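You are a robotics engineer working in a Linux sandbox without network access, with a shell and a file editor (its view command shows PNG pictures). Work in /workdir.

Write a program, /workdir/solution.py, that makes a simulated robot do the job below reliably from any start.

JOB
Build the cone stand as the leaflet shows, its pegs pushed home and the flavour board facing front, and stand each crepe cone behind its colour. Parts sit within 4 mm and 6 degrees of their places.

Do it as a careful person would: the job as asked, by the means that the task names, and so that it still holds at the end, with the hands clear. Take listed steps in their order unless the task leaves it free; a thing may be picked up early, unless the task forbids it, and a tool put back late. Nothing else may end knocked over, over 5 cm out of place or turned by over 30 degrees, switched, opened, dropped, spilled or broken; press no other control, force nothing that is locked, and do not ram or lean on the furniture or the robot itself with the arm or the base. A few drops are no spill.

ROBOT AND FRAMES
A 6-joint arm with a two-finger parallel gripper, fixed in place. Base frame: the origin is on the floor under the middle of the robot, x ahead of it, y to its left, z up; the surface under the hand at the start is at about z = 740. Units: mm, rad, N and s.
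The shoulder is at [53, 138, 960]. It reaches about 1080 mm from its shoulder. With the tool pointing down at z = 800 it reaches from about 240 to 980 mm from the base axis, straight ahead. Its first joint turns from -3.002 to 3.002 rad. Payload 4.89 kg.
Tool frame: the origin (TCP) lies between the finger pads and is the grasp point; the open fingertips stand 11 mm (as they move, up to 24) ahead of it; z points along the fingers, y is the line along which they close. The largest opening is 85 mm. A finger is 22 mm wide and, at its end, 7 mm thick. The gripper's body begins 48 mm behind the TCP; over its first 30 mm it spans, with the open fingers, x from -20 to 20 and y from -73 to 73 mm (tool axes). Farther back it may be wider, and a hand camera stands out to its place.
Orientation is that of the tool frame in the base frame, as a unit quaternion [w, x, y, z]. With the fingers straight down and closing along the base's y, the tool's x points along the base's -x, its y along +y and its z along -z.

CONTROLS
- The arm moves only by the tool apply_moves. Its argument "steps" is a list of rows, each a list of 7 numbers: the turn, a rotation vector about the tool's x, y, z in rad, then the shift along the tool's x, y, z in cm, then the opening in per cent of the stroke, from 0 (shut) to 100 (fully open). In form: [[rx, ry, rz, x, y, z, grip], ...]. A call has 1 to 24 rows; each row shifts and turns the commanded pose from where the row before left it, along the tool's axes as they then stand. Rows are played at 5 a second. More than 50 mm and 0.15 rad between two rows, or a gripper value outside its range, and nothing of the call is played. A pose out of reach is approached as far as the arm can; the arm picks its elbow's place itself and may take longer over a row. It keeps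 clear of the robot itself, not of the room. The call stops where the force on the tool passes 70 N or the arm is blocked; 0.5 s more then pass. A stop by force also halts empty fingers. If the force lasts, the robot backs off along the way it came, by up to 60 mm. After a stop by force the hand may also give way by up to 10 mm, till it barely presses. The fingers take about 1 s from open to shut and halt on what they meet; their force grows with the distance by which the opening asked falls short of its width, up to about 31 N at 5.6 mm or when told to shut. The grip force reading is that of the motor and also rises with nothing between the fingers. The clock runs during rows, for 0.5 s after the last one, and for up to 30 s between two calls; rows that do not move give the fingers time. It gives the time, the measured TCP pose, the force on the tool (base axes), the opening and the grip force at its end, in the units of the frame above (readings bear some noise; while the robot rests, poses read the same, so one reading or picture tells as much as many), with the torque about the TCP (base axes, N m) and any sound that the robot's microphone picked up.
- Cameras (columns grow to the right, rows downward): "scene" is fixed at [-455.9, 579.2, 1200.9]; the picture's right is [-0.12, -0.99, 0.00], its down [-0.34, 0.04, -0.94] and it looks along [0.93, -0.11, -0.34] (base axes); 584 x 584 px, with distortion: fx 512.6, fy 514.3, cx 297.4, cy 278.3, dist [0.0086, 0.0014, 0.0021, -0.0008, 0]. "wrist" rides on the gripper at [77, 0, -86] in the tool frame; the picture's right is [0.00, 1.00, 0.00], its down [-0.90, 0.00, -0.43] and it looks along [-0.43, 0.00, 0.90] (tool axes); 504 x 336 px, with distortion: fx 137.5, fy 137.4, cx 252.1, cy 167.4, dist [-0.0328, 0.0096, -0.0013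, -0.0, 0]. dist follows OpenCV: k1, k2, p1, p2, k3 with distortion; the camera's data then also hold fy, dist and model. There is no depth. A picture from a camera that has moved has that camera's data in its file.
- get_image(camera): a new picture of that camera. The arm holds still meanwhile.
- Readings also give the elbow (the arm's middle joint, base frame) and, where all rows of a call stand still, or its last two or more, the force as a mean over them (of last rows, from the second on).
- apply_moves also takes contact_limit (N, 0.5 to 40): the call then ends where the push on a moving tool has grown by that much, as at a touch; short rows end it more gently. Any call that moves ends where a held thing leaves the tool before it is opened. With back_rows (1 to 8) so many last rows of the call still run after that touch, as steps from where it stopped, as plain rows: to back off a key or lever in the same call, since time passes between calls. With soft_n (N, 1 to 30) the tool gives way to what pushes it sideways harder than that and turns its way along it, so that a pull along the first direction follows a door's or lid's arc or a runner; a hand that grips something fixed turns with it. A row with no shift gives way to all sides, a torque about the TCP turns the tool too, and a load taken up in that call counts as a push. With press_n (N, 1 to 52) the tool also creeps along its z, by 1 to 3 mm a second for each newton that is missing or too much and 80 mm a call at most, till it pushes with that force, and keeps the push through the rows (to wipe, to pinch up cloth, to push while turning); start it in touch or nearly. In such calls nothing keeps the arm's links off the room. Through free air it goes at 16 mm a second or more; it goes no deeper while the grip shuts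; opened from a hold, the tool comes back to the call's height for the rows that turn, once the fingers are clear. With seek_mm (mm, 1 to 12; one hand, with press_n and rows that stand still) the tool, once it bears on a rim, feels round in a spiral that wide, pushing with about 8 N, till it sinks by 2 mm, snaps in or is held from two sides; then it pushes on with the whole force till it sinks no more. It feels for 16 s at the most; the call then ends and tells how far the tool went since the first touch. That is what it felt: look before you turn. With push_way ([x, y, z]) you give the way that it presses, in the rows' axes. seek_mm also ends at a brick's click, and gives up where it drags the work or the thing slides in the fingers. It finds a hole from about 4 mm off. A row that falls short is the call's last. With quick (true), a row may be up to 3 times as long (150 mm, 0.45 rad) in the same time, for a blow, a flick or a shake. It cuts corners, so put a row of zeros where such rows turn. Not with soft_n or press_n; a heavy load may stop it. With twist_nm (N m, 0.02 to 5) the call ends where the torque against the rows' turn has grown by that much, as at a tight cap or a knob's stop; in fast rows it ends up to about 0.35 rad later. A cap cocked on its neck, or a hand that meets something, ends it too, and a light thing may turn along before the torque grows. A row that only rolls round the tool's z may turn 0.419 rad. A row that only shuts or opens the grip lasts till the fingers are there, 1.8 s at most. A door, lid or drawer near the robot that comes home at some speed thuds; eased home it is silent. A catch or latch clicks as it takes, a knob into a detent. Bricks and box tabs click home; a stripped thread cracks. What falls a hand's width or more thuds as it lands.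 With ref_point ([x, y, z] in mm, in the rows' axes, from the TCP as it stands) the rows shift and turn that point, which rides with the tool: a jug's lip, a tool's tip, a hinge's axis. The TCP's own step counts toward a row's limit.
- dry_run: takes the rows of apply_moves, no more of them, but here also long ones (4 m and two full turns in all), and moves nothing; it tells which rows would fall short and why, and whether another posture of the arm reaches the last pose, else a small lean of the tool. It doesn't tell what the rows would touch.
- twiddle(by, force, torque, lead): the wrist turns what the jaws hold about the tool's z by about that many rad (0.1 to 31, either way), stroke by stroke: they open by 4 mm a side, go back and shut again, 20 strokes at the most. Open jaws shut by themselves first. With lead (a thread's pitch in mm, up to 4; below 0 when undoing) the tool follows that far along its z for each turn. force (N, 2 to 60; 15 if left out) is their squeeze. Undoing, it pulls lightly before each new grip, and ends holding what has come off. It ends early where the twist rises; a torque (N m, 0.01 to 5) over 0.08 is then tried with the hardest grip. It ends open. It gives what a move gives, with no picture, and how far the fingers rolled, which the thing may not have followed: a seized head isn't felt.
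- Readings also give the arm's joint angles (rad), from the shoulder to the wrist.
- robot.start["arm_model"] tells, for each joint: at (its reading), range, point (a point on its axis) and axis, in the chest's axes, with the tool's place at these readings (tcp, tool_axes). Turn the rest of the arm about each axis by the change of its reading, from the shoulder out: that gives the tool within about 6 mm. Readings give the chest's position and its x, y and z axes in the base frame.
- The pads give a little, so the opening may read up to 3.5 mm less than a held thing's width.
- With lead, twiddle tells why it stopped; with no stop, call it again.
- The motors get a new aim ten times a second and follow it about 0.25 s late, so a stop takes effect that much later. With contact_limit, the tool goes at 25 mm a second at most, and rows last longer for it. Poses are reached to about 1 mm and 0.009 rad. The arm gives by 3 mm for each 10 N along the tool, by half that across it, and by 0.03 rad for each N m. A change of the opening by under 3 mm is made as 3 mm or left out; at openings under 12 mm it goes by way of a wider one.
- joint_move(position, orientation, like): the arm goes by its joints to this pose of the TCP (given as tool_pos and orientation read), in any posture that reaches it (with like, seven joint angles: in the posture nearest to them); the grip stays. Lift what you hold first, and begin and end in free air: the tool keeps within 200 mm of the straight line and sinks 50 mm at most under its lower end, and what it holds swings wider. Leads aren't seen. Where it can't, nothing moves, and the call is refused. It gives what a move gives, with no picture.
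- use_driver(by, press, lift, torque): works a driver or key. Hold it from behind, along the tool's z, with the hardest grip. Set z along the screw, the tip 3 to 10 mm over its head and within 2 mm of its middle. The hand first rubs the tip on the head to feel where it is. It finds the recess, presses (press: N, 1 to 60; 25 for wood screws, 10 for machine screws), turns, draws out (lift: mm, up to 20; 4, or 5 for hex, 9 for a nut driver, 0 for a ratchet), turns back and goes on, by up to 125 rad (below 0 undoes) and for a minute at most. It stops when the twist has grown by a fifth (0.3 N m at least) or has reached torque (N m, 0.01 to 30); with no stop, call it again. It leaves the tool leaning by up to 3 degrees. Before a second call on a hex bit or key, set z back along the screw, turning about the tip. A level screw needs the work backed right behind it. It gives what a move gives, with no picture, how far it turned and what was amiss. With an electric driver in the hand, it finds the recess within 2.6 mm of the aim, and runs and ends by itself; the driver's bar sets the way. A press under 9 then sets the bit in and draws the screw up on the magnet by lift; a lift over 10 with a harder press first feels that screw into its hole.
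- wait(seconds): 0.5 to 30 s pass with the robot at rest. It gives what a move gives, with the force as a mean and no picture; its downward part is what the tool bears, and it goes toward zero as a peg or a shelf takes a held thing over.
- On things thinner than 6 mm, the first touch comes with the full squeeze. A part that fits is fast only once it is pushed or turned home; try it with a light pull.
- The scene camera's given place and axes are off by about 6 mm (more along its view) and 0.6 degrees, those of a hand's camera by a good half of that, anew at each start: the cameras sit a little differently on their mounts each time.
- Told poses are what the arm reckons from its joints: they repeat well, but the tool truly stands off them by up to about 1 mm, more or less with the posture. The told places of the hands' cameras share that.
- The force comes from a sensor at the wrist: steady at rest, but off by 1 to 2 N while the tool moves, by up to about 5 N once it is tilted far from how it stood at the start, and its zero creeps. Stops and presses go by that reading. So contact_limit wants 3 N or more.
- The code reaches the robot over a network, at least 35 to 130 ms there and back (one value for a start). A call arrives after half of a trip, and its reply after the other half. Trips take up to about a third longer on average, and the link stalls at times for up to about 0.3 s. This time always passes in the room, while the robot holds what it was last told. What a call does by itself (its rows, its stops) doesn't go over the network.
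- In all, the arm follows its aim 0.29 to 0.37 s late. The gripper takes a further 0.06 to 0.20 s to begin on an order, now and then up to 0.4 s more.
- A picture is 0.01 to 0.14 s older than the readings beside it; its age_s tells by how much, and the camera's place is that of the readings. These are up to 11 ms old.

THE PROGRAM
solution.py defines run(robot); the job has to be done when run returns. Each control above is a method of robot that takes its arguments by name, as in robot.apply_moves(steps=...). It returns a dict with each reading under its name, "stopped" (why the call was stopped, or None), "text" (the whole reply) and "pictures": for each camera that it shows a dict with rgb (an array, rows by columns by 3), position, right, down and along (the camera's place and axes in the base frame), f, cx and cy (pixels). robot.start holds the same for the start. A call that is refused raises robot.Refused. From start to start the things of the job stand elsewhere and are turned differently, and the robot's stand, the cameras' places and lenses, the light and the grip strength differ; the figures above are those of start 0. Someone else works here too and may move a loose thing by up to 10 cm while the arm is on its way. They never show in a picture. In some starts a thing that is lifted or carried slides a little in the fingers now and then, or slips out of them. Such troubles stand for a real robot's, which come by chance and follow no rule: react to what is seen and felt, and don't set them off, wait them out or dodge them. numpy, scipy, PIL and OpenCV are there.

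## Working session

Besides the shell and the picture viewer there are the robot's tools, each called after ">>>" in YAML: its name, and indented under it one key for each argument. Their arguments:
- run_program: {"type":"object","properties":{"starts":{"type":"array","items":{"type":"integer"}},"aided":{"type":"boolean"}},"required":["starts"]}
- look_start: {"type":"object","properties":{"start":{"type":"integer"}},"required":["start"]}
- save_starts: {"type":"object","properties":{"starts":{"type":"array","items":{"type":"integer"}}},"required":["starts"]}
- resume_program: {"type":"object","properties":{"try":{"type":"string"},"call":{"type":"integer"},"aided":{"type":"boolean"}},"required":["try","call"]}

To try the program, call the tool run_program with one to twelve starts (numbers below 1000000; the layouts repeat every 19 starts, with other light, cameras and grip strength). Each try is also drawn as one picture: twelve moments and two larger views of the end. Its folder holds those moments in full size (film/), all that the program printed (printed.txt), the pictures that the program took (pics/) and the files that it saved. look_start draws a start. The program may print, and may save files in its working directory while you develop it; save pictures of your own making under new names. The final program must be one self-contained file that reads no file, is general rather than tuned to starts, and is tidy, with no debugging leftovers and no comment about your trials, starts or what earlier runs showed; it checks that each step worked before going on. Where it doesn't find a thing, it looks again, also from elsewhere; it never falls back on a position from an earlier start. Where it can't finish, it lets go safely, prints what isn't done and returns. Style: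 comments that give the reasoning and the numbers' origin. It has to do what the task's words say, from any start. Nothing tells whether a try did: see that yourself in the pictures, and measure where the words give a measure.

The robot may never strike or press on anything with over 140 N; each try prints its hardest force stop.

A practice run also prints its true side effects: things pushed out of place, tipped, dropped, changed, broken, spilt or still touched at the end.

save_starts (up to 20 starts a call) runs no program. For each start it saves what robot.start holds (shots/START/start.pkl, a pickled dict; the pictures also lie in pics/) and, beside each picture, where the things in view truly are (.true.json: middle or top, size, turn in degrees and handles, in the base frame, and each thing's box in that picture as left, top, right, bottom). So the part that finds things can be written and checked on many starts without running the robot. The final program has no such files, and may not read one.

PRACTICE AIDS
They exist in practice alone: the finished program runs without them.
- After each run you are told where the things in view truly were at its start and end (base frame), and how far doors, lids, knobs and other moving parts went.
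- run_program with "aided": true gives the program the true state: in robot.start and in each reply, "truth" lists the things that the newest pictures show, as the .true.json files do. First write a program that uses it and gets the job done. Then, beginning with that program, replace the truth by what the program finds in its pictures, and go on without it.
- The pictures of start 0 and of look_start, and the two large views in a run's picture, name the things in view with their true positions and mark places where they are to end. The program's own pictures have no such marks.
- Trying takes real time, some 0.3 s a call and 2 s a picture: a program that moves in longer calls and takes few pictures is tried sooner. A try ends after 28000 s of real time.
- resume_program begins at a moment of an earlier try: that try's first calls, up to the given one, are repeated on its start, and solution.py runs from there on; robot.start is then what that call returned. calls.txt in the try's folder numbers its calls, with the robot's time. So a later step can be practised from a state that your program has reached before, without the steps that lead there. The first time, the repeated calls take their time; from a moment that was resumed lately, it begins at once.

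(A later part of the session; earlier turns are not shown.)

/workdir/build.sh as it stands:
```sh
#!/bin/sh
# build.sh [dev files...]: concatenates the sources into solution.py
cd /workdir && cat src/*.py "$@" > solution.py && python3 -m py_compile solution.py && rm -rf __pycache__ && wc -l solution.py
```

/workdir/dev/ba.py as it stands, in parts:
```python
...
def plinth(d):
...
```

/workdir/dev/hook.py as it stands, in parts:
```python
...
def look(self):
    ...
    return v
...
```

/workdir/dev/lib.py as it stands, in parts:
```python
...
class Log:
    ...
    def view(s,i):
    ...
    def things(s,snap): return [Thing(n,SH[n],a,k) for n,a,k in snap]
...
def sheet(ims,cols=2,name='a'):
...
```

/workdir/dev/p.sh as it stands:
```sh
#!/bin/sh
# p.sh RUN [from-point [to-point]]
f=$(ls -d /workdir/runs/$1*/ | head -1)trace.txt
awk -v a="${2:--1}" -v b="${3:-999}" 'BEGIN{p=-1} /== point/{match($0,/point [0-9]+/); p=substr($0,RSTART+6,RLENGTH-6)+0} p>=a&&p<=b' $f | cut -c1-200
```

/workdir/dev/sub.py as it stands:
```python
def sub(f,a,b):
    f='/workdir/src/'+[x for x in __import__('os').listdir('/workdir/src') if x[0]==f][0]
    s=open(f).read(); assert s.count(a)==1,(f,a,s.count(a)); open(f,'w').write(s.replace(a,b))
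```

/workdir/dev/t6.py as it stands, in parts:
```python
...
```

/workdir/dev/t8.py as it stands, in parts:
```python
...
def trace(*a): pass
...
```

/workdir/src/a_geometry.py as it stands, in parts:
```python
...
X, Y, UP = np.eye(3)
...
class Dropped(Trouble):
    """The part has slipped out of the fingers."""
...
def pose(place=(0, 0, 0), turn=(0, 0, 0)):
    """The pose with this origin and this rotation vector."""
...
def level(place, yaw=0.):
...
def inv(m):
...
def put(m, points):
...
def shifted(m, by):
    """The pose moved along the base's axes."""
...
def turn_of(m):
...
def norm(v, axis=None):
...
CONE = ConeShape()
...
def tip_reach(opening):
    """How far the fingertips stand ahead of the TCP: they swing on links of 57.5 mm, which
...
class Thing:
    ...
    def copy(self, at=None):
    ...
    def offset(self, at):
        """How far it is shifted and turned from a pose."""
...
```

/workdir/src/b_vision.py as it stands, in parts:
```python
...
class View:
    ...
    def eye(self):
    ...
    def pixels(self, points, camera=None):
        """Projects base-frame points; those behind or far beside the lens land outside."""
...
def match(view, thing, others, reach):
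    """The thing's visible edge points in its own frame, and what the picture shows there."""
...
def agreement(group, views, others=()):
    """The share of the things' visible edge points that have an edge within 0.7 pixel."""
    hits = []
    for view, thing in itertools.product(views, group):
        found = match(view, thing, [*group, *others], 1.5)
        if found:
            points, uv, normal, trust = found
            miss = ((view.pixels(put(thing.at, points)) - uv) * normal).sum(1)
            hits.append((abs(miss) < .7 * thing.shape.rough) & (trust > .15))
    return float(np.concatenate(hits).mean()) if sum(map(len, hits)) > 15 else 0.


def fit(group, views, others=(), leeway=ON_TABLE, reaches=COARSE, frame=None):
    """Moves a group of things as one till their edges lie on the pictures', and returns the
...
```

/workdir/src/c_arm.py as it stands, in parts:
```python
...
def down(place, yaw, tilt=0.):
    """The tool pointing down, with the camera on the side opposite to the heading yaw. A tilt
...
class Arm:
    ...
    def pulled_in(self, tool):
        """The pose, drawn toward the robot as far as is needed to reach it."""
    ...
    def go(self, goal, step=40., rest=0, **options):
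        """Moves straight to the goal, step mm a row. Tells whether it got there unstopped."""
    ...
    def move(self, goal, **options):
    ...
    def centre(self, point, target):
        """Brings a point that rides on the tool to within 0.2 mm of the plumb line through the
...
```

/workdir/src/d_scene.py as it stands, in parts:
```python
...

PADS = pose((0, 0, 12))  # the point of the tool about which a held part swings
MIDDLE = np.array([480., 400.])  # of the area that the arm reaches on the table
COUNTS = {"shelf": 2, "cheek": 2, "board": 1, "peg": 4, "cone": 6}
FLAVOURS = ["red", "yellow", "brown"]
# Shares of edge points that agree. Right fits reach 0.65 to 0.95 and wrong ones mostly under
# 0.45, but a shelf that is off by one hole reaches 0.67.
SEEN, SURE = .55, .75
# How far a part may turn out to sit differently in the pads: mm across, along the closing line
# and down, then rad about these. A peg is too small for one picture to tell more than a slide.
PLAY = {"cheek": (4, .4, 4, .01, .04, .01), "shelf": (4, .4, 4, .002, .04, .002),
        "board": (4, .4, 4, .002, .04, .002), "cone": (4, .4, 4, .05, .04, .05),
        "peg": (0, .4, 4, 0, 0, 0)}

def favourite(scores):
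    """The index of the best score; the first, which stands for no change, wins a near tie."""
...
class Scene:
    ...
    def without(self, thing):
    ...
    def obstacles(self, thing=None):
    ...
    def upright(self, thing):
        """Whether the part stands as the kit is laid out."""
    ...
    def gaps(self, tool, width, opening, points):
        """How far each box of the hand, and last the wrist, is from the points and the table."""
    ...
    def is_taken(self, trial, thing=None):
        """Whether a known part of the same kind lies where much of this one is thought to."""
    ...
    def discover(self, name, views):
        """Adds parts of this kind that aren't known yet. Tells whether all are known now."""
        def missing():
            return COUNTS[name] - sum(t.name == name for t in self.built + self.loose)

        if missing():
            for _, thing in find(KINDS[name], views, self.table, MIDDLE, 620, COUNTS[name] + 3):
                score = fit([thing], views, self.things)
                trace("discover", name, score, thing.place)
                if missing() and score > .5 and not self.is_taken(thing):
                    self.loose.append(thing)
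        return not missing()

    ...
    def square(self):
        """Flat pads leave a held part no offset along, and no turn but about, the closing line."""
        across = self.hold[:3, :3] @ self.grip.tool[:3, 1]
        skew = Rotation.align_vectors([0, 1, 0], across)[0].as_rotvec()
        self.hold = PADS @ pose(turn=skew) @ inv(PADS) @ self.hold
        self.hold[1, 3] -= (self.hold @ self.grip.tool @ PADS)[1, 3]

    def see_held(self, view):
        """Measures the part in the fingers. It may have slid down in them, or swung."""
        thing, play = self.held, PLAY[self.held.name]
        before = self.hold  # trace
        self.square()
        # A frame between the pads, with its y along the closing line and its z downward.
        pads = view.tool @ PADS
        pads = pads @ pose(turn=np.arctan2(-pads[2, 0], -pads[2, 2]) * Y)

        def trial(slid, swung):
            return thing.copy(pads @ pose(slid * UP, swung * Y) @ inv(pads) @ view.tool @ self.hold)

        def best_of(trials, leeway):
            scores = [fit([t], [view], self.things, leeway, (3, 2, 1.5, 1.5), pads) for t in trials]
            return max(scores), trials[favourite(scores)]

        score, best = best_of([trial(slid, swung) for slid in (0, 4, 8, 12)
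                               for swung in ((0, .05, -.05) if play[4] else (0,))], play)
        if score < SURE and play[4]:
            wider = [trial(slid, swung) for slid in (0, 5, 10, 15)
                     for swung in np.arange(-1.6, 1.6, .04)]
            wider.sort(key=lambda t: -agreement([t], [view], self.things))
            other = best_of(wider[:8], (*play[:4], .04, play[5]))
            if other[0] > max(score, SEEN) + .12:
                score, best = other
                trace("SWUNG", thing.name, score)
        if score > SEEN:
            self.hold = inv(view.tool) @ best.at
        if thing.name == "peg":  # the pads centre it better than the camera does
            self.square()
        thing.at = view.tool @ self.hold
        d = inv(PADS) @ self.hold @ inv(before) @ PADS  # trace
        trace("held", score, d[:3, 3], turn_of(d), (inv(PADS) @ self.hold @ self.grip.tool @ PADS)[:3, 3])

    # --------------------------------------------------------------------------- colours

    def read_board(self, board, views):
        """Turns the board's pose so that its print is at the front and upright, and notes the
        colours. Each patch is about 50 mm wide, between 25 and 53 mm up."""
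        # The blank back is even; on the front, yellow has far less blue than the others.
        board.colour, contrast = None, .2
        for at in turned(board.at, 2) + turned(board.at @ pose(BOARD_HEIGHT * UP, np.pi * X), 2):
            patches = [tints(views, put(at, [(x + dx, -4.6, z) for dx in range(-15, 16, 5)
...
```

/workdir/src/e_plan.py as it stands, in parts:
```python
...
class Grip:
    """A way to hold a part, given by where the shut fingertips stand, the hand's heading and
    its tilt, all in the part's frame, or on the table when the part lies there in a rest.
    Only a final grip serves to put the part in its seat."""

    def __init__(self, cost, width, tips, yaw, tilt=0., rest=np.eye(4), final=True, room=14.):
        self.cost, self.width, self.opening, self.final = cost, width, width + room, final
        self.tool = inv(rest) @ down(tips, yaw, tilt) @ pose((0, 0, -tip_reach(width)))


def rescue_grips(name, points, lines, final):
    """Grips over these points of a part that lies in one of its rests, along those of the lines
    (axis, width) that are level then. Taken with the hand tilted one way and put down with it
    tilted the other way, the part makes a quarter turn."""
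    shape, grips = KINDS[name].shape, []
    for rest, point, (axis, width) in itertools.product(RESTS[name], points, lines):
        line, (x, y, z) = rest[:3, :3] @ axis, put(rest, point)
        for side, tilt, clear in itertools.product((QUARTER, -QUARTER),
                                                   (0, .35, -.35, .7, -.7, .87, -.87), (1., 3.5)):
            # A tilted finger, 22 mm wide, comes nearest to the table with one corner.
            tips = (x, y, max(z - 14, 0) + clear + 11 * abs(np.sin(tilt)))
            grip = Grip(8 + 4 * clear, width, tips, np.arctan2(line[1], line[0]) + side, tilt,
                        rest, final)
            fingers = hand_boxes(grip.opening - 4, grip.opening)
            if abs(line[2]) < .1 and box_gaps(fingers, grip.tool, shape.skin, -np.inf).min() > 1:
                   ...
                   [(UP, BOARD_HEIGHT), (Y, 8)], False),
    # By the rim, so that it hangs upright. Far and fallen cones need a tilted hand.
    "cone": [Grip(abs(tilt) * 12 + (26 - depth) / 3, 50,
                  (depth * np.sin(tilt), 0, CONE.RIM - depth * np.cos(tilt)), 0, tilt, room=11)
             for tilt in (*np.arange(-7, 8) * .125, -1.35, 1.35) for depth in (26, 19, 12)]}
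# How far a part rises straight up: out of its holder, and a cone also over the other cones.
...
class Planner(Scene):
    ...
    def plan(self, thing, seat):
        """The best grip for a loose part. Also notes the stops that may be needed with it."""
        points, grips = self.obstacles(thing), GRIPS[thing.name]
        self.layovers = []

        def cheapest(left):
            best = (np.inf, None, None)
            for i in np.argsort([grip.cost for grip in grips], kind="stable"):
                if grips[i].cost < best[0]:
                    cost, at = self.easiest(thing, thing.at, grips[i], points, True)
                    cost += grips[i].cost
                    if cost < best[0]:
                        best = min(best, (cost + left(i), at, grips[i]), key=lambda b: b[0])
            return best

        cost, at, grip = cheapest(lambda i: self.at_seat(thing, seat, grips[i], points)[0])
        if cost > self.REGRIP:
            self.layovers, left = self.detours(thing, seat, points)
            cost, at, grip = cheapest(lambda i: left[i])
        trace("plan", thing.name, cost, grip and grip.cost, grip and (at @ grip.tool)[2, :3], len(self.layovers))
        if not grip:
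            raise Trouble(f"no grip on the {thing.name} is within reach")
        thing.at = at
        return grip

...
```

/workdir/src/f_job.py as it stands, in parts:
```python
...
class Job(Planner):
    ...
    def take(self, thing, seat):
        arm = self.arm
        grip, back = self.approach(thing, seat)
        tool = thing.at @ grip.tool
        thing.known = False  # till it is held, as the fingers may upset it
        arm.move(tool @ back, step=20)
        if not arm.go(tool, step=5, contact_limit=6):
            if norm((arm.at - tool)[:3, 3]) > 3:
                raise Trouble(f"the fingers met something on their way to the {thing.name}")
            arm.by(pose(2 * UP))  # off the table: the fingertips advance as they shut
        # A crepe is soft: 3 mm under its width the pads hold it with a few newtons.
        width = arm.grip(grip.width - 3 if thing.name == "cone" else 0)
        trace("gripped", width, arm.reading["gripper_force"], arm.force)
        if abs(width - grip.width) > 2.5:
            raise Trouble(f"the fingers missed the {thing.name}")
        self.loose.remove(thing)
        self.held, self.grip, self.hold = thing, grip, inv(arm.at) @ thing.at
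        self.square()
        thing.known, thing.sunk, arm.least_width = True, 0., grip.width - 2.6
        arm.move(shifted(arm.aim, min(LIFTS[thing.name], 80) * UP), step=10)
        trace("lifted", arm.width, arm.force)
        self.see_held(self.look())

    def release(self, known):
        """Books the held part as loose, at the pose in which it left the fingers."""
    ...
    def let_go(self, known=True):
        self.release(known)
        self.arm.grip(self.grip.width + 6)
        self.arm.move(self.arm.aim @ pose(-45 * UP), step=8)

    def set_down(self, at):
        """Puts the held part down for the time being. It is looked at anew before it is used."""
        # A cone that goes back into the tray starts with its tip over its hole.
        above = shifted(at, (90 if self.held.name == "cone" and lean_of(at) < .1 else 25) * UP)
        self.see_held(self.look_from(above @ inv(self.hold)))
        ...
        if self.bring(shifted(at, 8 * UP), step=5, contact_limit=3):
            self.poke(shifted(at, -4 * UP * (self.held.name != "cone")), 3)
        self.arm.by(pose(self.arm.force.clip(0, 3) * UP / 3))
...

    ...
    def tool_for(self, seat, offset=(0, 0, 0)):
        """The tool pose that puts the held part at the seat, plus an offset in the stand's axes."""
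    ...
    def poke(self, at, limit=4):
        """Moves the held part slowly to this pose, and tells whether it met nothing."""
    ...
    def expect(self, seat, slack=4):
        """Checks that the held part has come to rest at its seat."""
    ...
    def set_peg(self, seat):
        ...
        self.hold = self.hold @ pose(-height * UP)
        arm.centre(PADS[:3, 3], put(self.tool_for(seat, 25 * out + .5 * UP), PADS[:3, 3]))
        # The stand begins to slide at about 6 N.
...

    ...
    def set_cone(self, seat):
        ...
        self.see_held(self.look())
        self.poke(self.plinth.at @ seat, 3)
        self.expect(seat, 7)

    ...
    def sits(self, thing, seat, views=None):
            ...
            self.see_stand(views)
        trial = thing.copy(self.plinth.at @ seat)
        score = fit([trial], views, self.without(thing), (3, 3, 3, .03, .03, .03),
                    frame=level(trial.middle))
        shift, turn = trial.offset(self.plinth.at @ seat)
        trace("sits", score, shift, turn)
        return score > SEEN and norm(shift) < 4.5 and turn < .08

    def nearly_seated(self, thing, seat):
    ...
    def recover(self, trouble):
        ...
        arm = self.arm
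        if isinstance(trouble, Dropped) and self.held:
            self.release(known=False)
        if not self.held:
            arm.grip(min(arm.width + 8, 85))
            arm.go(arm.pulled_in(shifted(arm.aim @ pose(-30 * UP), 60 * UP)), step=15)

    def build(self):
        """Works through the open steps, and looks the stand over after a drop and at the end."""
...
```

```bash
cd /workdir && grep -H -B6 "DROPPED\|left the tool" runs/01[1-7]*/trace.txt runs/01[1-3]*/printed.txt 2>/dev/null | cut -c6-170 | head -70; sed -n 1,5p runs/017_start1/calls.txt | cut -c1-200
```

```text
017_start0/trace.txt-#107 stand 0.78 [0.341 0.041 0.228] 0.000
017_start0/trace.txt-sits 0.98 [0.3 0.8 0.0] 0.013
017_start0/trace.txt-== point 12 cone call 467 t 863.10
017_start0/trace.txt-plan cone 0.000 0.000 [-0.0 0.0 -1.0] 0
017_start0/trace.txt-#108 spot cone 0.98 [-0.140 -0.348 0.000]
017_start0/trace.txt-#109 spot cone 0.94 [-0.318 0.065 0.000]
017_start0/trace.txt:stopped stopped in row 1: the held thing left the tool; the commanded pose is now the measured one
017_start0/trace.txt:DROPPED cone the part slipped out of the fingers [841.3 290.4 868.8]

017_start1/trace.txt-#35 spot peg 0.95 [0.4 2.1 0.0]
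017_start1/trace.txt-#36 spot peg 0.81 [0.001 -0.205 0.000]
017_start1/trace.txt-gripped 15.80 34.80 [-0.6 0.1 -0.2]
017_start1/trace.txt-lifted 15.80 [-1.1 0.7 -1.5]
017_start1/trace.txt-#37 held 0.47 [-0.000 0.000 0.000] [-0.000 0.000 0.000] [0.7 0.0 0.3]
017_start1/trace.txt-heard heard: thud
017_start1/trace.txt:stopped stopped in row 12: the held thing left the tool; the commanded pose is now the measured one
017_start1/trace.txt:DROPPED peg the part slipped out of the fingers [720.9 267.7 932.4]

017_start3/trace.txt-sits 0.74 [-0.293 -0.314 0.091] 0.010
017_start3/trace.txt-== point 3 shelf call 128 t 299.80
017_start3/trace.txt-plan shelf 2.19 0.000 [-0.0 0.0 -1.0] 0
017_start3/trace.txt-#45 spot shelf 0.88 [-0.2 0.8 0.0]
017_start3/trace.txt-#46 spot shelf 0.86 [-0.023 -0.011 0.000]
017_start3/trace.txt-gripped 56.10 34.80 [0.5 -0.3 0.7]
017_start3/trace.txt:stopped stopped in row 4: the held thing left the tool; the commanded pose is now the measured one
017_start3/trace.txt:DROPPED shelf the part slipped out of the fingers [305.4 362.3 791.3]

017_start3/trace.txt-#95 spot peg 0.82 [2.0 3.5 0.0]
017_start3/trace.txt-#96 spot peg 0.85 [-1.1 0.1 0.0]
017_start3/trace.txt-gripped 16.00 35.30 [0.8 -0.6 0.4]
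017_start3/trace.txt-lifted 16.00 [0.9 -0.5 -0.3]
017_start3/trace.txt-#97 held 0.67 [-0.0 0.0 0.8] [0.000 0.000 0.000] [0.0 0.0 0.7]
017_start3/trace.txt-heard heard: thud
017_start3/trace.txt:stopped stopped in row 4: the held thing left the tool; the commanded pose is now the measured one
017_start3/trace.txt:DROPPED peg the part slipped out of the fingers [123.4 519.0 959.1]

011_start4/printed.txt-   plan peg 11.6
011_start4/printed.txt-  #24 t=276   spot peg [0.87 0.87 0.76 0.39] [0.1 0.5 0. ]
011_start4/printed.txt-  #25 t=278   spot peg [0.75 0.75 0.73 0.36] [ 0.  -1.1  0. ]
011_start4/printed.txt-   gripped 16.1 31.4 [-0.4  0.1  0.4]
011_start4/printed.txt-   lifted 16.1 [-0.5  0.1  0.2]
011_start4/printed.txt-  #26 t=284   held 0.78 0 [ 0.63  0.11 -1.55] [-0.     0.019  0.   ] [16.192  0.115 24.299]
011_start4/printed.txt:Not done: a move was cut short (stopped in row 7: the held thing left the tool; the commanded pose is now the measured one)

013_start1/printed.txt-   plan shelf 4.0
013_start1/printed.txt-  #23 t=182   spot shelf [0.89 0.89] [0.5 0.4 0. ]
013_start1/printed.txt-  #24 t=184   spot shelf [0.85 0.85] [-0.6  0.2  0. ]
013_start1/printed.txt-   gripped 56.1 34.2 [-0.8  0.7  0. ]
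013_start1/printed.txt-   lifted 56.1 [-1.1  0.6 -2.2]
013_start1/printed.txt-  #25 t=190   held 0.81 0 [-1.36 -0.33  0.16] [ 0.     0.002 -0.002] [18.565 -0.384 21.906]
013_start1/printed.txt:Not done: a move was cut short (stopped in row 4: the held thing left the tool; the commanded pose is now the measured one)

013_start5/printed.txt-
013_start5/printed.txt-== point 2 shelf call 157
013_start5/printed.txt-   plan shelf 0.0
013_start5/printed.txt-  #34 t=274   spot shelf [0.92 0.92] [ 0.9 -1.1  0. ]
013_start5/printed.txt-  #35 t=276   spot shelf [0.86] [0.4 0.2 0. ]
013_start5/printed.txt-   gripped 56.0 33.7 [0.3 0.5 0.4]
013_start5/printed.txt:Not done: a move was cut short (stopped in row 3: the held thing left the tool; the commanded pose is now the measured one)
1 4.1 s apply_moves
2 4.2 s get_image
3 6.7 s apply_moves
4 6.8 s get_image
5 9.3 s apply_moves
```

```bash
cd /workdir && cat > dev/e30.py <<'EOF'
exec(open('/workdir/dev/sub.py').read())
# ---- grips
sub('e', '''    Only a final grip serves to put the part in its seat."""

    def __init__(self, cost, width, tips, yaw, tilt=0., rest=np.eye(4), final=True, room=14.):
        self.cost, self.width, self.opening, self.final = cost, width, width + room, final
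        self.tool = inv(rest) @ down(tips, yaw, tilt) @ pose((0, 0, -tip_reach(width)))
''', '''    Only a final grip serves to put the part in its seat."""

    def __init__(self, cost, width, tips, yaw, tilt=0., rest=np.eye(4), final=True):
        self.cost, self.width, self.final = cost, width, final
        self.opening, self.shut = width + 14, 0.
        self.tool = inv(rest) @ down(tips, yaw, tilt) @ pose((0, 0, -tip_reach(width)))
        self.pads = pose(12 * UP)  # the point of the tool about which the part swings


def cone_grip(depth, tilt):
    """A grip by the rim, with the fingertips so far past it. A crepe breaks under the 20 N
    that the jaws give from about a millimetre under a thing's width, so they close only to
    where they touch. The pads stand a little nearer at their tips than at their roots: deep
    between them, a cone that begins to slide wedges itself."""
    ahead = np.array([np.sin(tilt), 0, -np.cos(tilt)])
    grip = Grip(12 * abs(tilt) + (42 - depth) ** 2 / 20, 50,
                (CONE.RIM - 5) * UP + (depth - 5) * ahead, 0, tilt)
    grip.opening, grip.shut = 59., np.interp(depth, (24, 40), (49, 48.7))
    grip.pads = pose((tip_reach(50) - depth + 5) * UP)
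    return grip
''')
sub('e', '''    # By the rim, so that it hangs upright. Far and fallen cones need a tilted hand.
    "cone": [Grip(abs(tilt) * 12 + (26 - depth) / 3, 50,
                  (depth * np.sin(tilt), 0, CONE.RIM - depth * np.cos(tilt)), 0, tilt, room=11)
             for tilt in (*np.arange(-7, 8) * .125, -1.35, 1.35) for depth in (26, 19, 12)]}''',
'''    # Far and fallen cones need a tilted hand.
    "cone": [cone_grip(depth, tilt) for depth in (42, 34, 24)
             for tilt in (*np.arange(-7, 8) * .125, -1.35, 1.35)]}''')
sub('d', '''PADS = pose((0, 0, 12))  # the point of the tool about which a held part swings
''', '')
sub('d', '''        self.hold = PADS @ pose(turn=skew) @ inv(PADS) @ self.hold
        self.hold[1, 3] -= (self.hold @ self.grip.tool @ PADS)[1, 3]''', '''        pads = self.grip.pads
        self.hold = pads @ pose(turn=skew) @ inv(pads) @ self.hold
        self.hold[1, 3] -= (self.hold @ self.grip.tool @ pads)[1, 3]''')
sub('d', '''# How far a part may turn out to sit differently in the pads: mm across, along the closing line
# and down, then rad about these. A peg is too small for one picture to tell more than a slide.
PLAY = {"cheek": (4, .4, 4, .01, .04, .01), "shelf": (4, .4, 4, .002, .04, .002),
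        "board": (4, .4, 4, .002, .04, .002), "cone": (4, .4, 4, .05, .04, .05),
        "peg": (0, .4, 4, 0, 0, 0)}''', '''# How far a part may turn out to sit differently in the pads: mm across, along the closing line
# and down, then rad about these. A peg is too small to be measured there; its height is felt.
PLAY = {"cheek": (4, .4, 4, .01, .04, .01), "shelf": (4, .4, 4, .002, .04, .002),
        "board": (4, .4, 4, .002, .04, .002), "cone": (4, .4, 4, .05, .04, .05)}''')
s=open('/workdir/src/d_scene.py').read()
a=s.index('    def see_held(self, view):'); b=s.index('    # --------------------------------------------------------------------------- colours')
s=s[:a]+'''    def see_held(self, view):
        """Measures the part in the fingers. It may have slid down in them, or swung."""
        thing = self.held
        if thing.name not in PLAY:
            return
        before = self.hold  # trace
        self.square()
        # A frame between the pads, with its y along the closing line and its z downward.
        pads = view.tool @ self.grip.pads
        pads = pads @ pose(turn=np.arctan2(-pads[2, 0], -pads[2, 2]) * Y)

        def trials(slides, swings):
            return [thing.copy(pads @ pose(slid * UP, swung * Y) @ inv(pads) @ view.tool @ self.hold)
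                    for slid in slides for swung in swings]

        def best_of(trials):
            scores = [fit([t], [view], self.things, PLAY[thing.name], (3, 2, 1.5, 1.5), pads)
                      for t in trials]
            return max(scores), trials[favourite(scores)]

        score, best = best_of(trials((0, 4, 8, 12), (0, .05, -.05)))
        if score < SURE:
            wider = (trials(range(-8, 40, 4), np.arange(-.3, .31, .06)) if thing.name == "cone"
                     else []) + trials((0, 5, 10, 15), np.arange(-1.6, 1.6, .04))
            other = best_of(sorted(wider, key=lambda t: -agreement([t], [view], self.things))[:8])
            if other[0] > max(score, SEEN) + .12:
                score, best = other
                trace("SWUNG", thing.name, score)
        if score > SEEN:
            self.hold = inv(view.tool) @ best.at
        elif thing.name == "cone":  # it is held too lightly for the fingers to feel it go
            raise Dropped("the cone is no longer in the fingers")
        thing.at = view.tool @ self.hold
        P = self.grip.pads  # trace
        d = inv(P) @ self.hold @ inv(before) @ P  # trace
        trace("held", score, d[:3, 3], turn_of(d), (inv(P) @ self.hold @ self.grip.tool @ P)[:3, 3])

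'''+s[b:]
open('/workdir/src/d_scene.py','w').write(s)
sub('f', '''        # A crepe is soft: 3 mm under its width the pads hold it with a few newtons.
        width = arm.grip(grip.width - 3 if thing.name == "cone" else 0)
''', '''        width = arm.grip(grip.shut)
''')
sub('f', '''        self.arm.grip(self.grip.width + 6)
        self.arm.move(self.arm.aim @ pose(-45 * UP), step=8)''', '''        self.arm.grip(self.grip.width + 6)
        self.arm.move(self.arm.aim @ pose((self.grip.pads[2, 3] - 57) * UP), step=8)''')
sub('f', '''        arm.centre(PADS[:3, 3], put(self.tool_for(seat, 25 * out + .5 * UP), PADS[:3, 3]))''',
'''        pads = self.grip.pads[:3, 3]
        arm.centre(pads, put(self.tool_for(seat, 25 * out + .5 * UP), pads))''')
sub('f', '''            self.poke(shifted(at, -4 * UP * (self.held.name != "cone")), 3)''',
'''            self.poke(shifted(at, -12 * UP * (self.held.name != "cone")), 3)''')
EOF
python3 dev/e30.py && grep -n "PADS" src/*.py; python3 dev/t6.py 017_start0 2>&1 | tail -14;  python3 dev/t6.py 017_start5 2>&1 | tail -12
```

```text
plan board 8.100780788242512 0.0 [-0.  0. -1.] 0
    gaps seat [33. 15. -0. 12. 10. 59. 65. 68. 78.] take [ 46.  52.  84.  99.  99.  99.  99.  99. 125.] 0.0s
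plan cone -3.3306690738754696e-15 0.0 [-0.  0. -1.] 0
    gaps seat [ 10.  16.  48.  58.  70.  99.  99.  99. 212.] take [ 22.  17.  10.  16.  26.  65.  54.  34. 134.] 0.2s
plan cone 0.0 0.0 [-0.  0. -1.] 0
    gaps seat [ 11.  17.  32.  28.  36.  75.  49.  98. 158.] take [ 31.  28.  21.  25.  33.  74.  50.  86. 130.] 0.2s
plan cone 0.0 0.0 [-0.  0. -1.] 0
    gaps seat [ 11.  17.  32.  28.  36.  75.  86.  53. 158.] take [ 22.  17.   9.  16.  26.  73.  55.  80. 150.] 0.2s
plan cone 0.2246787117216304 0.0 [-0.  0. -1.] 0
    gaps seat [ 10.  16.  16.  14.  11.  38.  69.  13. 111.] take [ 31.  27.  20.  24.  33.  74.  50.  99. 149.] 0.3s
plan cone 1.5799230128713235 0.0 [-0.  0. -1.] 0
    gaps seat [  8.   8.   5.   8.   7.  34.  57.  13. 112.] take [ 23.  18.  10.  16.  26.  73.  81.  60. 156.] 0.3s
plan cone 1.3552443011498128 0.0 [-0.  0. -1.] 0
    gaps seat [  8.   8.   5.   8.   7.  34.  19.  78. 110.] take [ 92.  98.  99.  99.  99.  99.  99.  99. 194.] 0.3s
plan cone 1.6653345369377348e-15 0.0 [-0.  0. -1.] 0
    gaps seat [ 11.  17.  49.  66.  81.  99.  99.  98. 209.] take [ 22.  17.  10.  16.  26.  58.  54.  45. 144.] 0.2s
plan cone -1.6653345369377348e-15 0.0 [-0.  0. -1.] 0
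    gaps seat [ 11.  17.  32.  28.  36.  75.  49.  98. 158.] take [ 22.  17.   9.  15.  25.  73.  55.  33. 159.] 0.2s
plan cone 1.6653345369377348e-15 0.0 [-0.  0. -1.] 0
    gaps seat [ 11.  17.  32.  28.  36.  75.  86.  53. 158.] take [ 21.  17.   9.  16.  26.  73.  54.  78. 158.] 0.2s
plan cone 0.5358889312050868 0.0 [-0.  0. -1.] 0
    gaps seat [ 11.  17.  29.  32.  29.  39.  12.  92. 122.] take [ 22.  17.   9.  14.  25.  73.  54.  80. 159.] 0.3s
plan cone 1.3552443011497817 0.0 [-0.  0. -1.] 0
    gaps seat [  8.   8.   5.   8.   7.  34.  19.  78. 122.] take [ 23.  18.  10.  16.  26.  73.  55.  98. 159.] 0.2s
plan cone 1.3552443011498145 0.0 [-0.  0. -1.] 0
    gaps seat [  8.   8.   5.   8.   7.  34.  19.  78. 122.] take [ 92.  98.  99.  99.  99.  99.  99.  99. 222.] 0.2s
```

```bash
cd /workdir && cat > dev/t10.py <<'EOF'
exec(open('/workdir/dev/lib.py').read())
A=Log('029_start0'); B=Log('017_start5'); C=Log('017_start1')
def im(L,i): 
    v=L.view(i); return v.rgb[...,::-1].astype(np.uint8).copy()
sheet([im(A,14),im(B,131),im(B,132),im(C,47)],2)
EOF
python3 dev/t10.py
```

```text
(no output)
```

View /workdir/v/a.png

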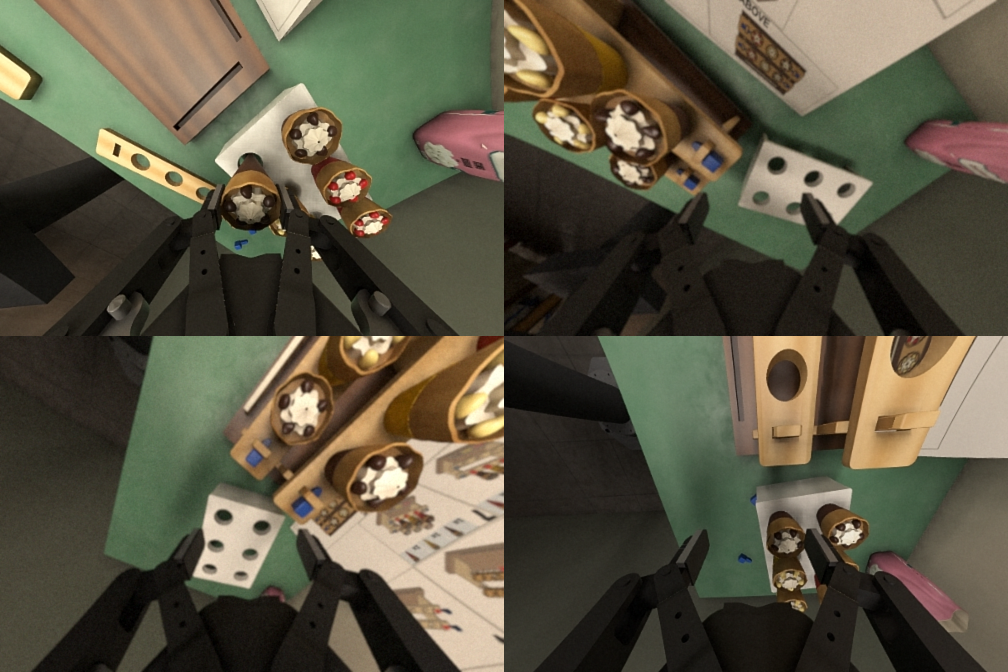

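```bash
cd /workdir && cat > dev/t11.py <<'EOF'
exec(open('/workdir/dev/lib.py').read())
import collections
R=collections.defaultdict(list)
for run in ('016_start6','017_start3','017_start5','017_start1'):
    L=Log(run); seen=set()
    for f in L.fits:
        key=(tuple(f['views']),f['end'][0][0],str(f['leeway']))
        if key in seen or f['q']<.55: continue
        seen.add(key)
        g=L.things(f['end']); o=L.things(f['others']); n=0
        for i in f['views']:
            v=L.view(i)
            for t in g:
                m=match(v,t,g+o,1.5); n+=len(m[0]) if m else 0
        R[g[0].name,str(f['leeway']),len(f['views'])].append(n)
for k,v in sorted(R.items()): print(k,len(v),np.percentile(v,[0,5,20,50,100]).round())
EOF
python3 dev/t11.py
```

```text
('board', '(4, 0.4, 4, 0.002, 0.04, 0.002)', 1) 12 [ 75.  76.  81.  94. 102.]
('board', '(8, 8, 0, 0, 0, 0.15)', 1) 6 [78. 78. 79. 84. 92.]
('board', '(8, 8, 0, 0, 0, 0.15)', 4) 3 [618. 618. 618. 619. 628.]
('board', '(8, 8, 0, 0, 0, 0.15)', 7) 4 [569. 576. 598. 647. 779.]
('cheek', '(3, 3, 3, 0.03, 0.03, 0.03)', 1) 8 [225. 225. 225. 227. 228.]
('cheek', '(3, 3, 3, 0.03, 0.03, 0.03)', 4) 1 [1104. 1104. 1104. 1104. 1104.]
('cheek', '(4, 0.4, 4, 0.01, 0.04, 0.01)', 1) 26 [219. 219. 221. 228. 239.]
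('cheek', '(8, 8, 0, 0, 0, 0.15)', 1) 16 [224. 226. 226. 227. 229.]
('cheek', '(8, 8, 0, 0, 0, 0.15)', 7) 3 [ 958.  977. 1034. 1148. 1323.]
('cone', '(3, 3, 3, 0.03, 0.03, 0.03)', 1) 18 [ 96.  96.  97.  98. 105.]
('cone', '(3, 3, 3, 0.03, 0.03, 0.03)', 4) 3 [365. 368. 375. 391. 401.]
('cone', '(4, 0.4, 4, 0.05, 0.04, 0.05)', 1) 76 [115. 126. 133. 144. 145.]
('cone', '(6, 6, 6, 0.1, 0.1, 0.1)', 4) 2 [ 53.  57.  69.  92. 131.]
('cone', '(8, 8, 0, 0, 0, 0.15)', 1) 36 [ 63.  63. 101. 101. 103.]
('cone', '(8, 8, 0, 0, 0, 0.15)', 4) 3 [313. 313. 314. 316. 415.]
('cone', '(8, 8, 0, 0, 0, 0.15)', 7) 4 [365. 376. 411. 458. 528.]
('peg', '(0, 0, 4, 0, 0, 0)', 1) 5 [126. 126. 126. 126. 126.]
('peg', '(0, 0, 4, 0, 0.04, 0)', 1) 11 [ 95.  96.  97. 120. 126.]
('peg', '(0, 0.4, 4, 0, 0, 0)', 1) 22 [ 84.  84. 123. 126. 128.]
('peg', '(6, 6, 6, 0.1, 0.1, 0.1)', 4) 12 [179. 243. 475. 500. 558.]
('peg', '(8, 8, 0, 0, 0, 0.15)', 1) 38 [ 91.  94. 111. 130. 148.]
('peg', '(8, 8, 0, 0, 0, 0.15)', 4) 11 [135. 197. 473. 498. 580.]
('peg', '(8, 8, 0, 0, 0, 0.15)', 7) 4 [502. 515. 553. 592. 626.]
('plinth', '(8, 8, 0, 0, 0, 0.15)', 2) 4 [869. 871. 877. 898. 912.]
('plinth', '(8, 8, 1, 0, 0, 0.1)', 1) 161 [ 128.  196.  364.  637. 1337.]
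('plinth', '(8, 8, 1, 0, 0, 0.1)', 4) 17 [  19.   24. 1009. 2682. 5752.]
('shelf', '(3, 3, 3, 0.03, 0.03, 0.03)', 1) 8 [345. 346. 358. 374. 379.]
('shelf', '(3, 3, 3, 0.03, 0.03, 0.03)', 4) 1 [1884. 1884. 1884. 1884. 1884.]
('shelf', '(4, 0.4, 4, 0.002, 0.04, 0.002)', 1) 28 [239. 239. 243. 261. 294.]
('shelf', '(6, 6, 6, 0.1, 0.1, 0.1)', 4) 2 [2076. 2078. 2084. 2097. 2118.]
('shelf', '(8, 8, 0, 0, 0, 0.15)', 1) 18 [282. 283. 301. 376. 416.]
('shelf', '(8, 8, 0, 0, 0, 0.15)', 4) 2 [2074. 2076. 2083. 2097. 2120.]
('shelf', '(8, 8, 0, 0, 0, 0.15)', 7) 4 [1546. 1575. 1662. 1806. 2907.]
('shelf', '(8, 8, 0, 0, 0, 0.15)', 14) 1 [4587. 4587. 4587. 4587. 4587.]
```

```bash
cd /workdir && dev/p.sh 017_start5 14 14 | tail -12; cat > dev/e31.py <<'EOF'
exec(open('/workdir/dev/sub.py').read())
sub('b', '''    """The share of the things' visible edge points that have an edge within 0.7 pixel."""
    hits = []
''', '''    """The share of the things' visible edge points that have an edge within 0.7 pixel. A few
    points agree by chance, so what is hardly in view gets a low score."""
    hits = []
''')
sub('b', '''            hits.append((abs(miss) < .7 * thing.shape.rough) & (trust > .15))
    return float(np.concatenate(hits).mean()) if sum(map(len, hits)) > 15 else 0.''',
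'''            hits.extend((abs(miss) < .7 * thing.shape.rough) & (trust > .15))
    return sum(hits) / max(len(hits), 30 + 15 * (len(views) + len(group)))''')
sub('d', '''                if missing() and score > .5 and not self.is_taken(thing):''',
'''                # From so far away the edges of a thin plate merge in a soft picture.
                if missing() and score > SEEN - .15 and not self.is_taken(thing):''')
sub('d', '''        """Measures the part in the fingers. It may have slid down in them, or swung."""
        thing = self.held
        if thing.name not in PLAY:
            return
''', '''        """Measures the part in the fingers. It may have slid down in them, or swung. Tells
        whether it was seen."""
        thing = self.held
''')
sub('d', '''        elif thing.name == "cone":  # it is held too lightly for the fingers to feel it go
            raise Dropped("the cone is no longer in the fingers")
''', '')
sub('d', '''(inv(P) @ self.hold @ self.grip.tool @ P)[:3, 3])
''', '''(inv(P) @ self.hold @ self.grip.tool @ P)[:3, 3])
        return score > SEEN

    def check_held(self, view):
        """A cone is held too lightly for the fingers to feel it go, so it has to be seen."""
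        if self.held.name in PLAY and not self.see_held(view) and self.held.name == "cone":
            raise Dropped("the cone is no longer in the fingers")
''')
s=open('/workdir/src/f_job.py').read().replace('self.see_held(','self.check_held('); open('/workdir/src/f_job.py','w').write(s)
sub('f', '''        width = arm.grip(grip.shut)
''', '''        width = arm.grip(grip.shut)
        if grip.shut and arm.reading["gripper_force"] < .4:  # a slim cone, barely touched
            arm.grip(grip.opening)
            width = arm.grip(grip.shut - .3)
''')
sub('f', '''        self.poke(self.plinth.at @ seat, 3)
        self.expect(seat, 7)''', '''        self.poke(self.plinth.at @ pose(-1 * UP) @ seat, 3)
        self.expect(seat, 7)''')
sub('f', '''        trial = thing.copy(self.plinth.at @ seat)
        score = fit([trial], views, self.without(thing), (3, 3, 3, .03, .03, .03),
                    frame=level(trial.middle))
        shift, turn = trial.offset(self.plinth.at @ seat)
        trace("sits", score, shift, turn)
        return score > SEEN and norm(shift) < 4.5 and turn < .08
''', '''        trial, others = thing.copy(self.plinth.at @ seat), self.without(thing)
        unmoved = agreement([trial], views, others)
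        score = fit([trial], views, others, (3, 3, 3, .03, .03, .03), frame=level(trial.middle))
        shift, turn = trial.offset(self.plinth.at @ seat)
        trace("sits", unmoved, score, shift, turn)
        # A soft picture makes a cone look wider, and so about 2 mm nearer, than it is.
        shift[2] -= 2 * (thing.name == "cone")
        return unmoved > max(SEEN, score - .1) or score > SEEN and norm(shift) < 4.5 and turn < .09
''')
sub('f', '''        if isinstance(trouble, Dropped) and self.held:
            self.release(known=False)
        if not self.held:
            arm.grip(min(arm.width + 8, 85))
            arm.go(arm.pulled_in(shifted(arm.aim @ pose(-30 * UP), 60 * UP)), step=15)
''', '''        if isinstance(trouble, Dropped) and self.held:
            if self.held.name != "cone" or not self.see_held(self.look()):
                self.release(known=False)
        if not self.held and self.gaps(arm.at, arm.width, arm.width, self.obstacles()).min() < 60:
            arm.grip(min(arm.width + 8, 85))
            arm.go(arm.pulled_in(shifted(arm.aim @ pose(-30 * UP), 60 * UP)), step=15)
''')
sub('e', '''        if not grip:
            raise Trouble''', '''        if not grip:
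            thing.known = False  # it may lie otherwise than it seemed to
            raise Trouble''')
EOF
python3 dev/e31.py && ./build.sh dev/hook.py
```

```text
poke False -26.70 [0.3 0.9 0.1] [-0.030 -0.020 0.000]
after [0.5 0.3 -0.5] [0.3 0.9 0.1] [-0.160 0.050 0.030]
#122 stand 0.51 [0.045 0.273 -0.411] -0.002
sits 0.88 [1.0 1.4 0.6] 0.010
#123 #124 #125 #126 stand 0.65 [-0.343 0.024 -0.455] 0.001
sits 0.71 [-0.2 0.4 -3.7] 0.016
sits 0.85 [0.7 0.6 0.4] 0.027
sits 0.87 [0.471 0.377 0.106] 0.017
sits 0.82 [3.8 -0.1 -3.5] 0.054
UNBUILD cone
sits 0.90 [0.4 0.6 0.4] 0.019
sits 0.85 [0.5 -0.7 -0.3] 0.032
2187 solution.py
```

```bash
cd /workdir && cat > dev/e32.py <<'EOF'
exec(open('/workdir/dev/sub.py').read())
sub('f', '''        # A soft picture makes a cone look wider, and so about 2 mm nearer, than it is.
        shift[2] -= 2 * (thing.name == "cone")
''', '''        shift[2] /= thing.shape.rough  # seen from above, a cone's height is unsure
''')
EOF
python3 dev/e32.py; cat > dev/t12.py <<'EOF'
exec(open('/workdir/dev/lib.py').read())
import collections
rng=np.random.default_rng(0)
def stats(L,f,jit=None):
    g=L.things(f['end']); o=L.things(f['others']); M=[];T=[]
    if jit is not None:
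        c=level(g[0].middle); ch=c@jit@inv(c)
        for t in g: t.at=ch@t.at
        fit(g,[L.view(i) for i in f['views']],o,f['leeway'],f['reaches'])
        if norm(g[0].place-L.things(f['end'])[0].place)<3: return None
    for i in f['views']:
        v=L.view(i)
        for t in g:
            m=match(v,t,g+o,1.5)
            if m: M+=list(abs(((v.pixels(put(t.at,m[0]))-m[1])*m[2]).sum(1))/t.shape.rough); T+=list(m[3])
    return np.array(M),np.array(T)
for run in ('016_start6','017_start3','017_start5'):
    L=Log(run); seen=set(); R=collections.defaultdict(list); W=collections.defaultdict(list)
    best={}
    for f in L.fits:
        key=(tuple(f['views']),f['end'][0][0],str(f['leeway']))
        if len(f['views'])==1 and f['q']>best.get(key,{'q':.45})['q']: best[key]=f
    for key,f in list(best.items())[::2]:
        for D,j in ((R,None),(W,level((*rng.normal(size=2)*25,0),rng.normal()*.3))):
            s=stats(L,f,j)
            if s is None or len(s[0])<30: continue
            M,T=s
            D[key[1]].append([np.mean((M<a)&(T>b)) for a,b in ((.7,.15),(.7,.05),(.7,0.),(1,.15),(1,.05))])
    for k in R: print(run,k,len(R[k]),'min',np.min(R[k],0),'med',np.median(R[k],0),'| wrong',len(W[k]),W[k] and np.percentile(W[k],90,axis=0))
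EOF
python3 dev/t12.py
```

```text
016_start6 cheek 6 min [0.74 0.76 0.76 0.84 0.85] med [0.78 0.79 0.79 0.84 0.86] | wrong 5 [0.36 0.43 0.46 0.47 0.55]
016_start6 plinth 36 min [0.66 0.68 0.69 0.75 0.76] med [0.77 0.77 0.78 0.85 0.87] | wrong 36 [0.32 0.38 0.43 0.42 0.5 ]
016_start6 shelf 6 min [0.75 0.79 0.79 0.83 0.86] med [0.84 0.85 0.86 0.85 0.88] | wrong 6 [0.19 0.28 0.38 0.25 0.37]
016_start6 peg 16 min [0.47 0.48 0.48 0.61 0.63] med [0.65 0.68 0.69 0.73 0.76] | wrong 14 [0.32 0.4  0.46 0.36 0.51]
016_start6 board 2 min [0.89 0.89 0.89 0.94 0.94] med [0.91 0.91 0.92 0.97 0.97] | wrong 2 [0.17 0.27 0.39 0.22 0.3 ]
016_start6 cone 12 min [0.9  0.9  0.9  0.94 0.95] med [0.93 0.93 0.93 0.98 0.99] | wrong 12 [0.64 0.71 0.74 0.72 0.79]
017_start3 cheek 7 min [0.67 0.68 0.69 0.74 0.77] med [0.71 0.73 0.74 0.81 0.83] | wrong 7 [0.29 0.41 0.46 0.38 0.5 ]
017_start3 plinth 12 min [0.63 0.64 0.65 0.76 0.77] med [0.7  0.72 0.72 0.83 0.84] | wrong 12 [0.3  0.35 0.42 0.38 0.46]
017_start3 shelf 7 min [0.79 0.8  0.81 0.85 0.85] med [0.86 0.88 0.88 0.89 0.89] | wrong 7 [0.21 0.3  0.35 0.27 0.39]
017_start3 peg 19 min [0.46 0.48 0.49 0.54 0.55] med [0.77 0.77 0.77 0.87 0.9 ] | wrong 18 [0.43 0.48 0.51 0.46 0.59]
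017_start3 board 4 min [0.81 0.81 0.81 0.87 0.87] med [0.85 0.85 0.85 0.89 0.89] | wrong 4 [0.32 0.38 0.41 0.42 0.48]
017_start3 cone 31 min [0.79 0.8  0.8  0.89 0.9 ] med [0.9  0.9  0.91 0.95 0.97] | wrong 31 [0.61 0.66 0.73 0.73 0.78]
017_start5 cheek 6 min [0.65 0.66 0.68 0.74 0.75] med [0.73 0.74 0.75 0.81 0.82] | wrong 6 [0.22 0.34 0.4  0.27 0.42]
017_start5 plinth 38 min [0.51 0.52 0.53 0.67 0.7 ] med [0.7  0.71 0.71 0.81 0.82] | wrong 38 [0.32 0.37 0.42 0.42 0.48]
017_start5 shelf 10 min [0.77 0.79 0.79 0.83 0.84] med [0.8  0.82 0.83 0.85 0.87] | wrong 10 [0.24 0.31 0.36 0.32 0.4 ]
017_start5 peg 8 min [0.51 0.56 0.59 0.67 0.72] med [0.74 0.75 0.75 0.85 0.85] | wrong 8 [0.39 0.51 0.54 0.43 0.56]
017_start5 board 2 min [0.84 0.84 0.84 0.87 0.87] med [0.84 0.85 0.87 0.87 0.89] | wrong 2 [0.25 0.33 0.37 0.32 0.41]
017_start5 cone 12 min [0.83 0.83 0.83 0.92 0.93] med [0.9  0.9  0.9  0.98 0.98] | wrong 12 [0.64 0.73 0.75 0.79 0.81]
```

```bash
cd /workdir && sed -i 's|D\[key\[1\]\].append(.*|D[key[1]].append([np.mean((M<.7)\&(T>.15))]+[np.mean(((1.3-M*(2 if key[1]=="cone" else 1)/r)/.6).clip(0,1)*(T>.15)) for r in (.8,1,1.2)])|' dev/t12.py && python3 dev/t12.py | grep "cone\|plinth\|peg\|cheek"
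```

```text
016_start6 cheek 6 min [0.74 0.77 0.82 0.86] med [0.78 0.8  0.85 0.88] | wrong 5 [0.36 0.39 0.45 0.5 ]
016_start6 plinth 36 min [0.66 0.69 0.75 0.79] med [0.77 0.8  0.85 0.89] | wrong 36 [0.32 0.35 0.41 0.48]
016_start6 peg 16 min [0.47 0.51 0.6  0.68] med [0.65 0.68 0.73 0.78] | wrong 14 [0.32 0.33 0.36 0.41]
016_start6 cone 12 min [0.9  0.73 0.79 0.85] med [0.93 0.8  0.86 0.89] | wrong 12 [0.64 0.48 0.53 0.58]
017_start3 cheek 7 min [0.67 0.7  0.75 0.79] med [0.71 0.73 0.8  0.85] | wrong 7 [0.29 0.31 0.36 0.41]
017_start3 plinth 12 min [0.63 0.68 0.75 0.8 ] med [0.7  0.75 0.81 0.85] | wrong 12 [0.3  0.33 0.37 0.42]
017_start3 peg 19 min [0.46 0.5  0.54 0.6 ] med [0.77 0.81 0.87 0.91] | wrong 18 [0.43 0.44 0.46 0.5 ]
017_start3 cone 31 min [0.79 0.6  0.68 0.74] med [0.9  0.72 0.8  0.85] | wrong 31 [0.61 0.43 0.47 0.53]
017_start5 cheek 6 min [0.65 0.67 0.74 0.79] med [0.73 0.75 0.81 0.86] | wrong 6 [0.22 0.24 0.28 0.31]
017_start5 plinth 38 min [0.51 0.58 0.68 0.71] med [0.7  0.73 0.8  0.85] | wrong 38 [0.32 0.35 0.42 0.48]
017_start5 peg 8 min [0.51 0.55 0.64 0.7 ] med [0.74 0.78 0.84 0.88] | wrong 8 [0.39 0.41 0.44 0.46]
017_start5 cone 12 min [0.83 0.73 0.78 0.81] med [0.9  0.78 0.82 0.85] | wrong 12 [0.64 0.46 0.52 0.59]
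```

```bash
cd /workdir && cat > dev/e33.py <<'EOF'
exec(open('/workdir/dev/sub.py').read())
sub('b', '''have an edge within 0.7 pixel. A few
''', '''have an edge within a pixel. A few
''')
sub('b', '''            hits.extend((abs(miss) < .7 * thing.shape.rough) & (trust > .15))''',
'''            hits.extend(np.interp(abs(miss), (.7, 1.3), (1, 0)) * (trust > .15))''')
sub('d', '''# Shares of edge points that agree. Right fits reach 0.65 to 0.95 and wrong ones mostly under
# 0.45, but a shelf that is off by one hole reaches 0.67.
SEEN, SURE = .55, .75''', '''# Shares of edge points that agree. Right fits reach 0.65 to 0.95 and wrong ones mostly under
# 0.5, but a shelf that is off by one hole reaches 0.7.
SEEN, SURE = .58, .8''')
EOF
python3 dev/e33.py && ./build.sh dev/hook.py
```

```text
2186 solution.py
```

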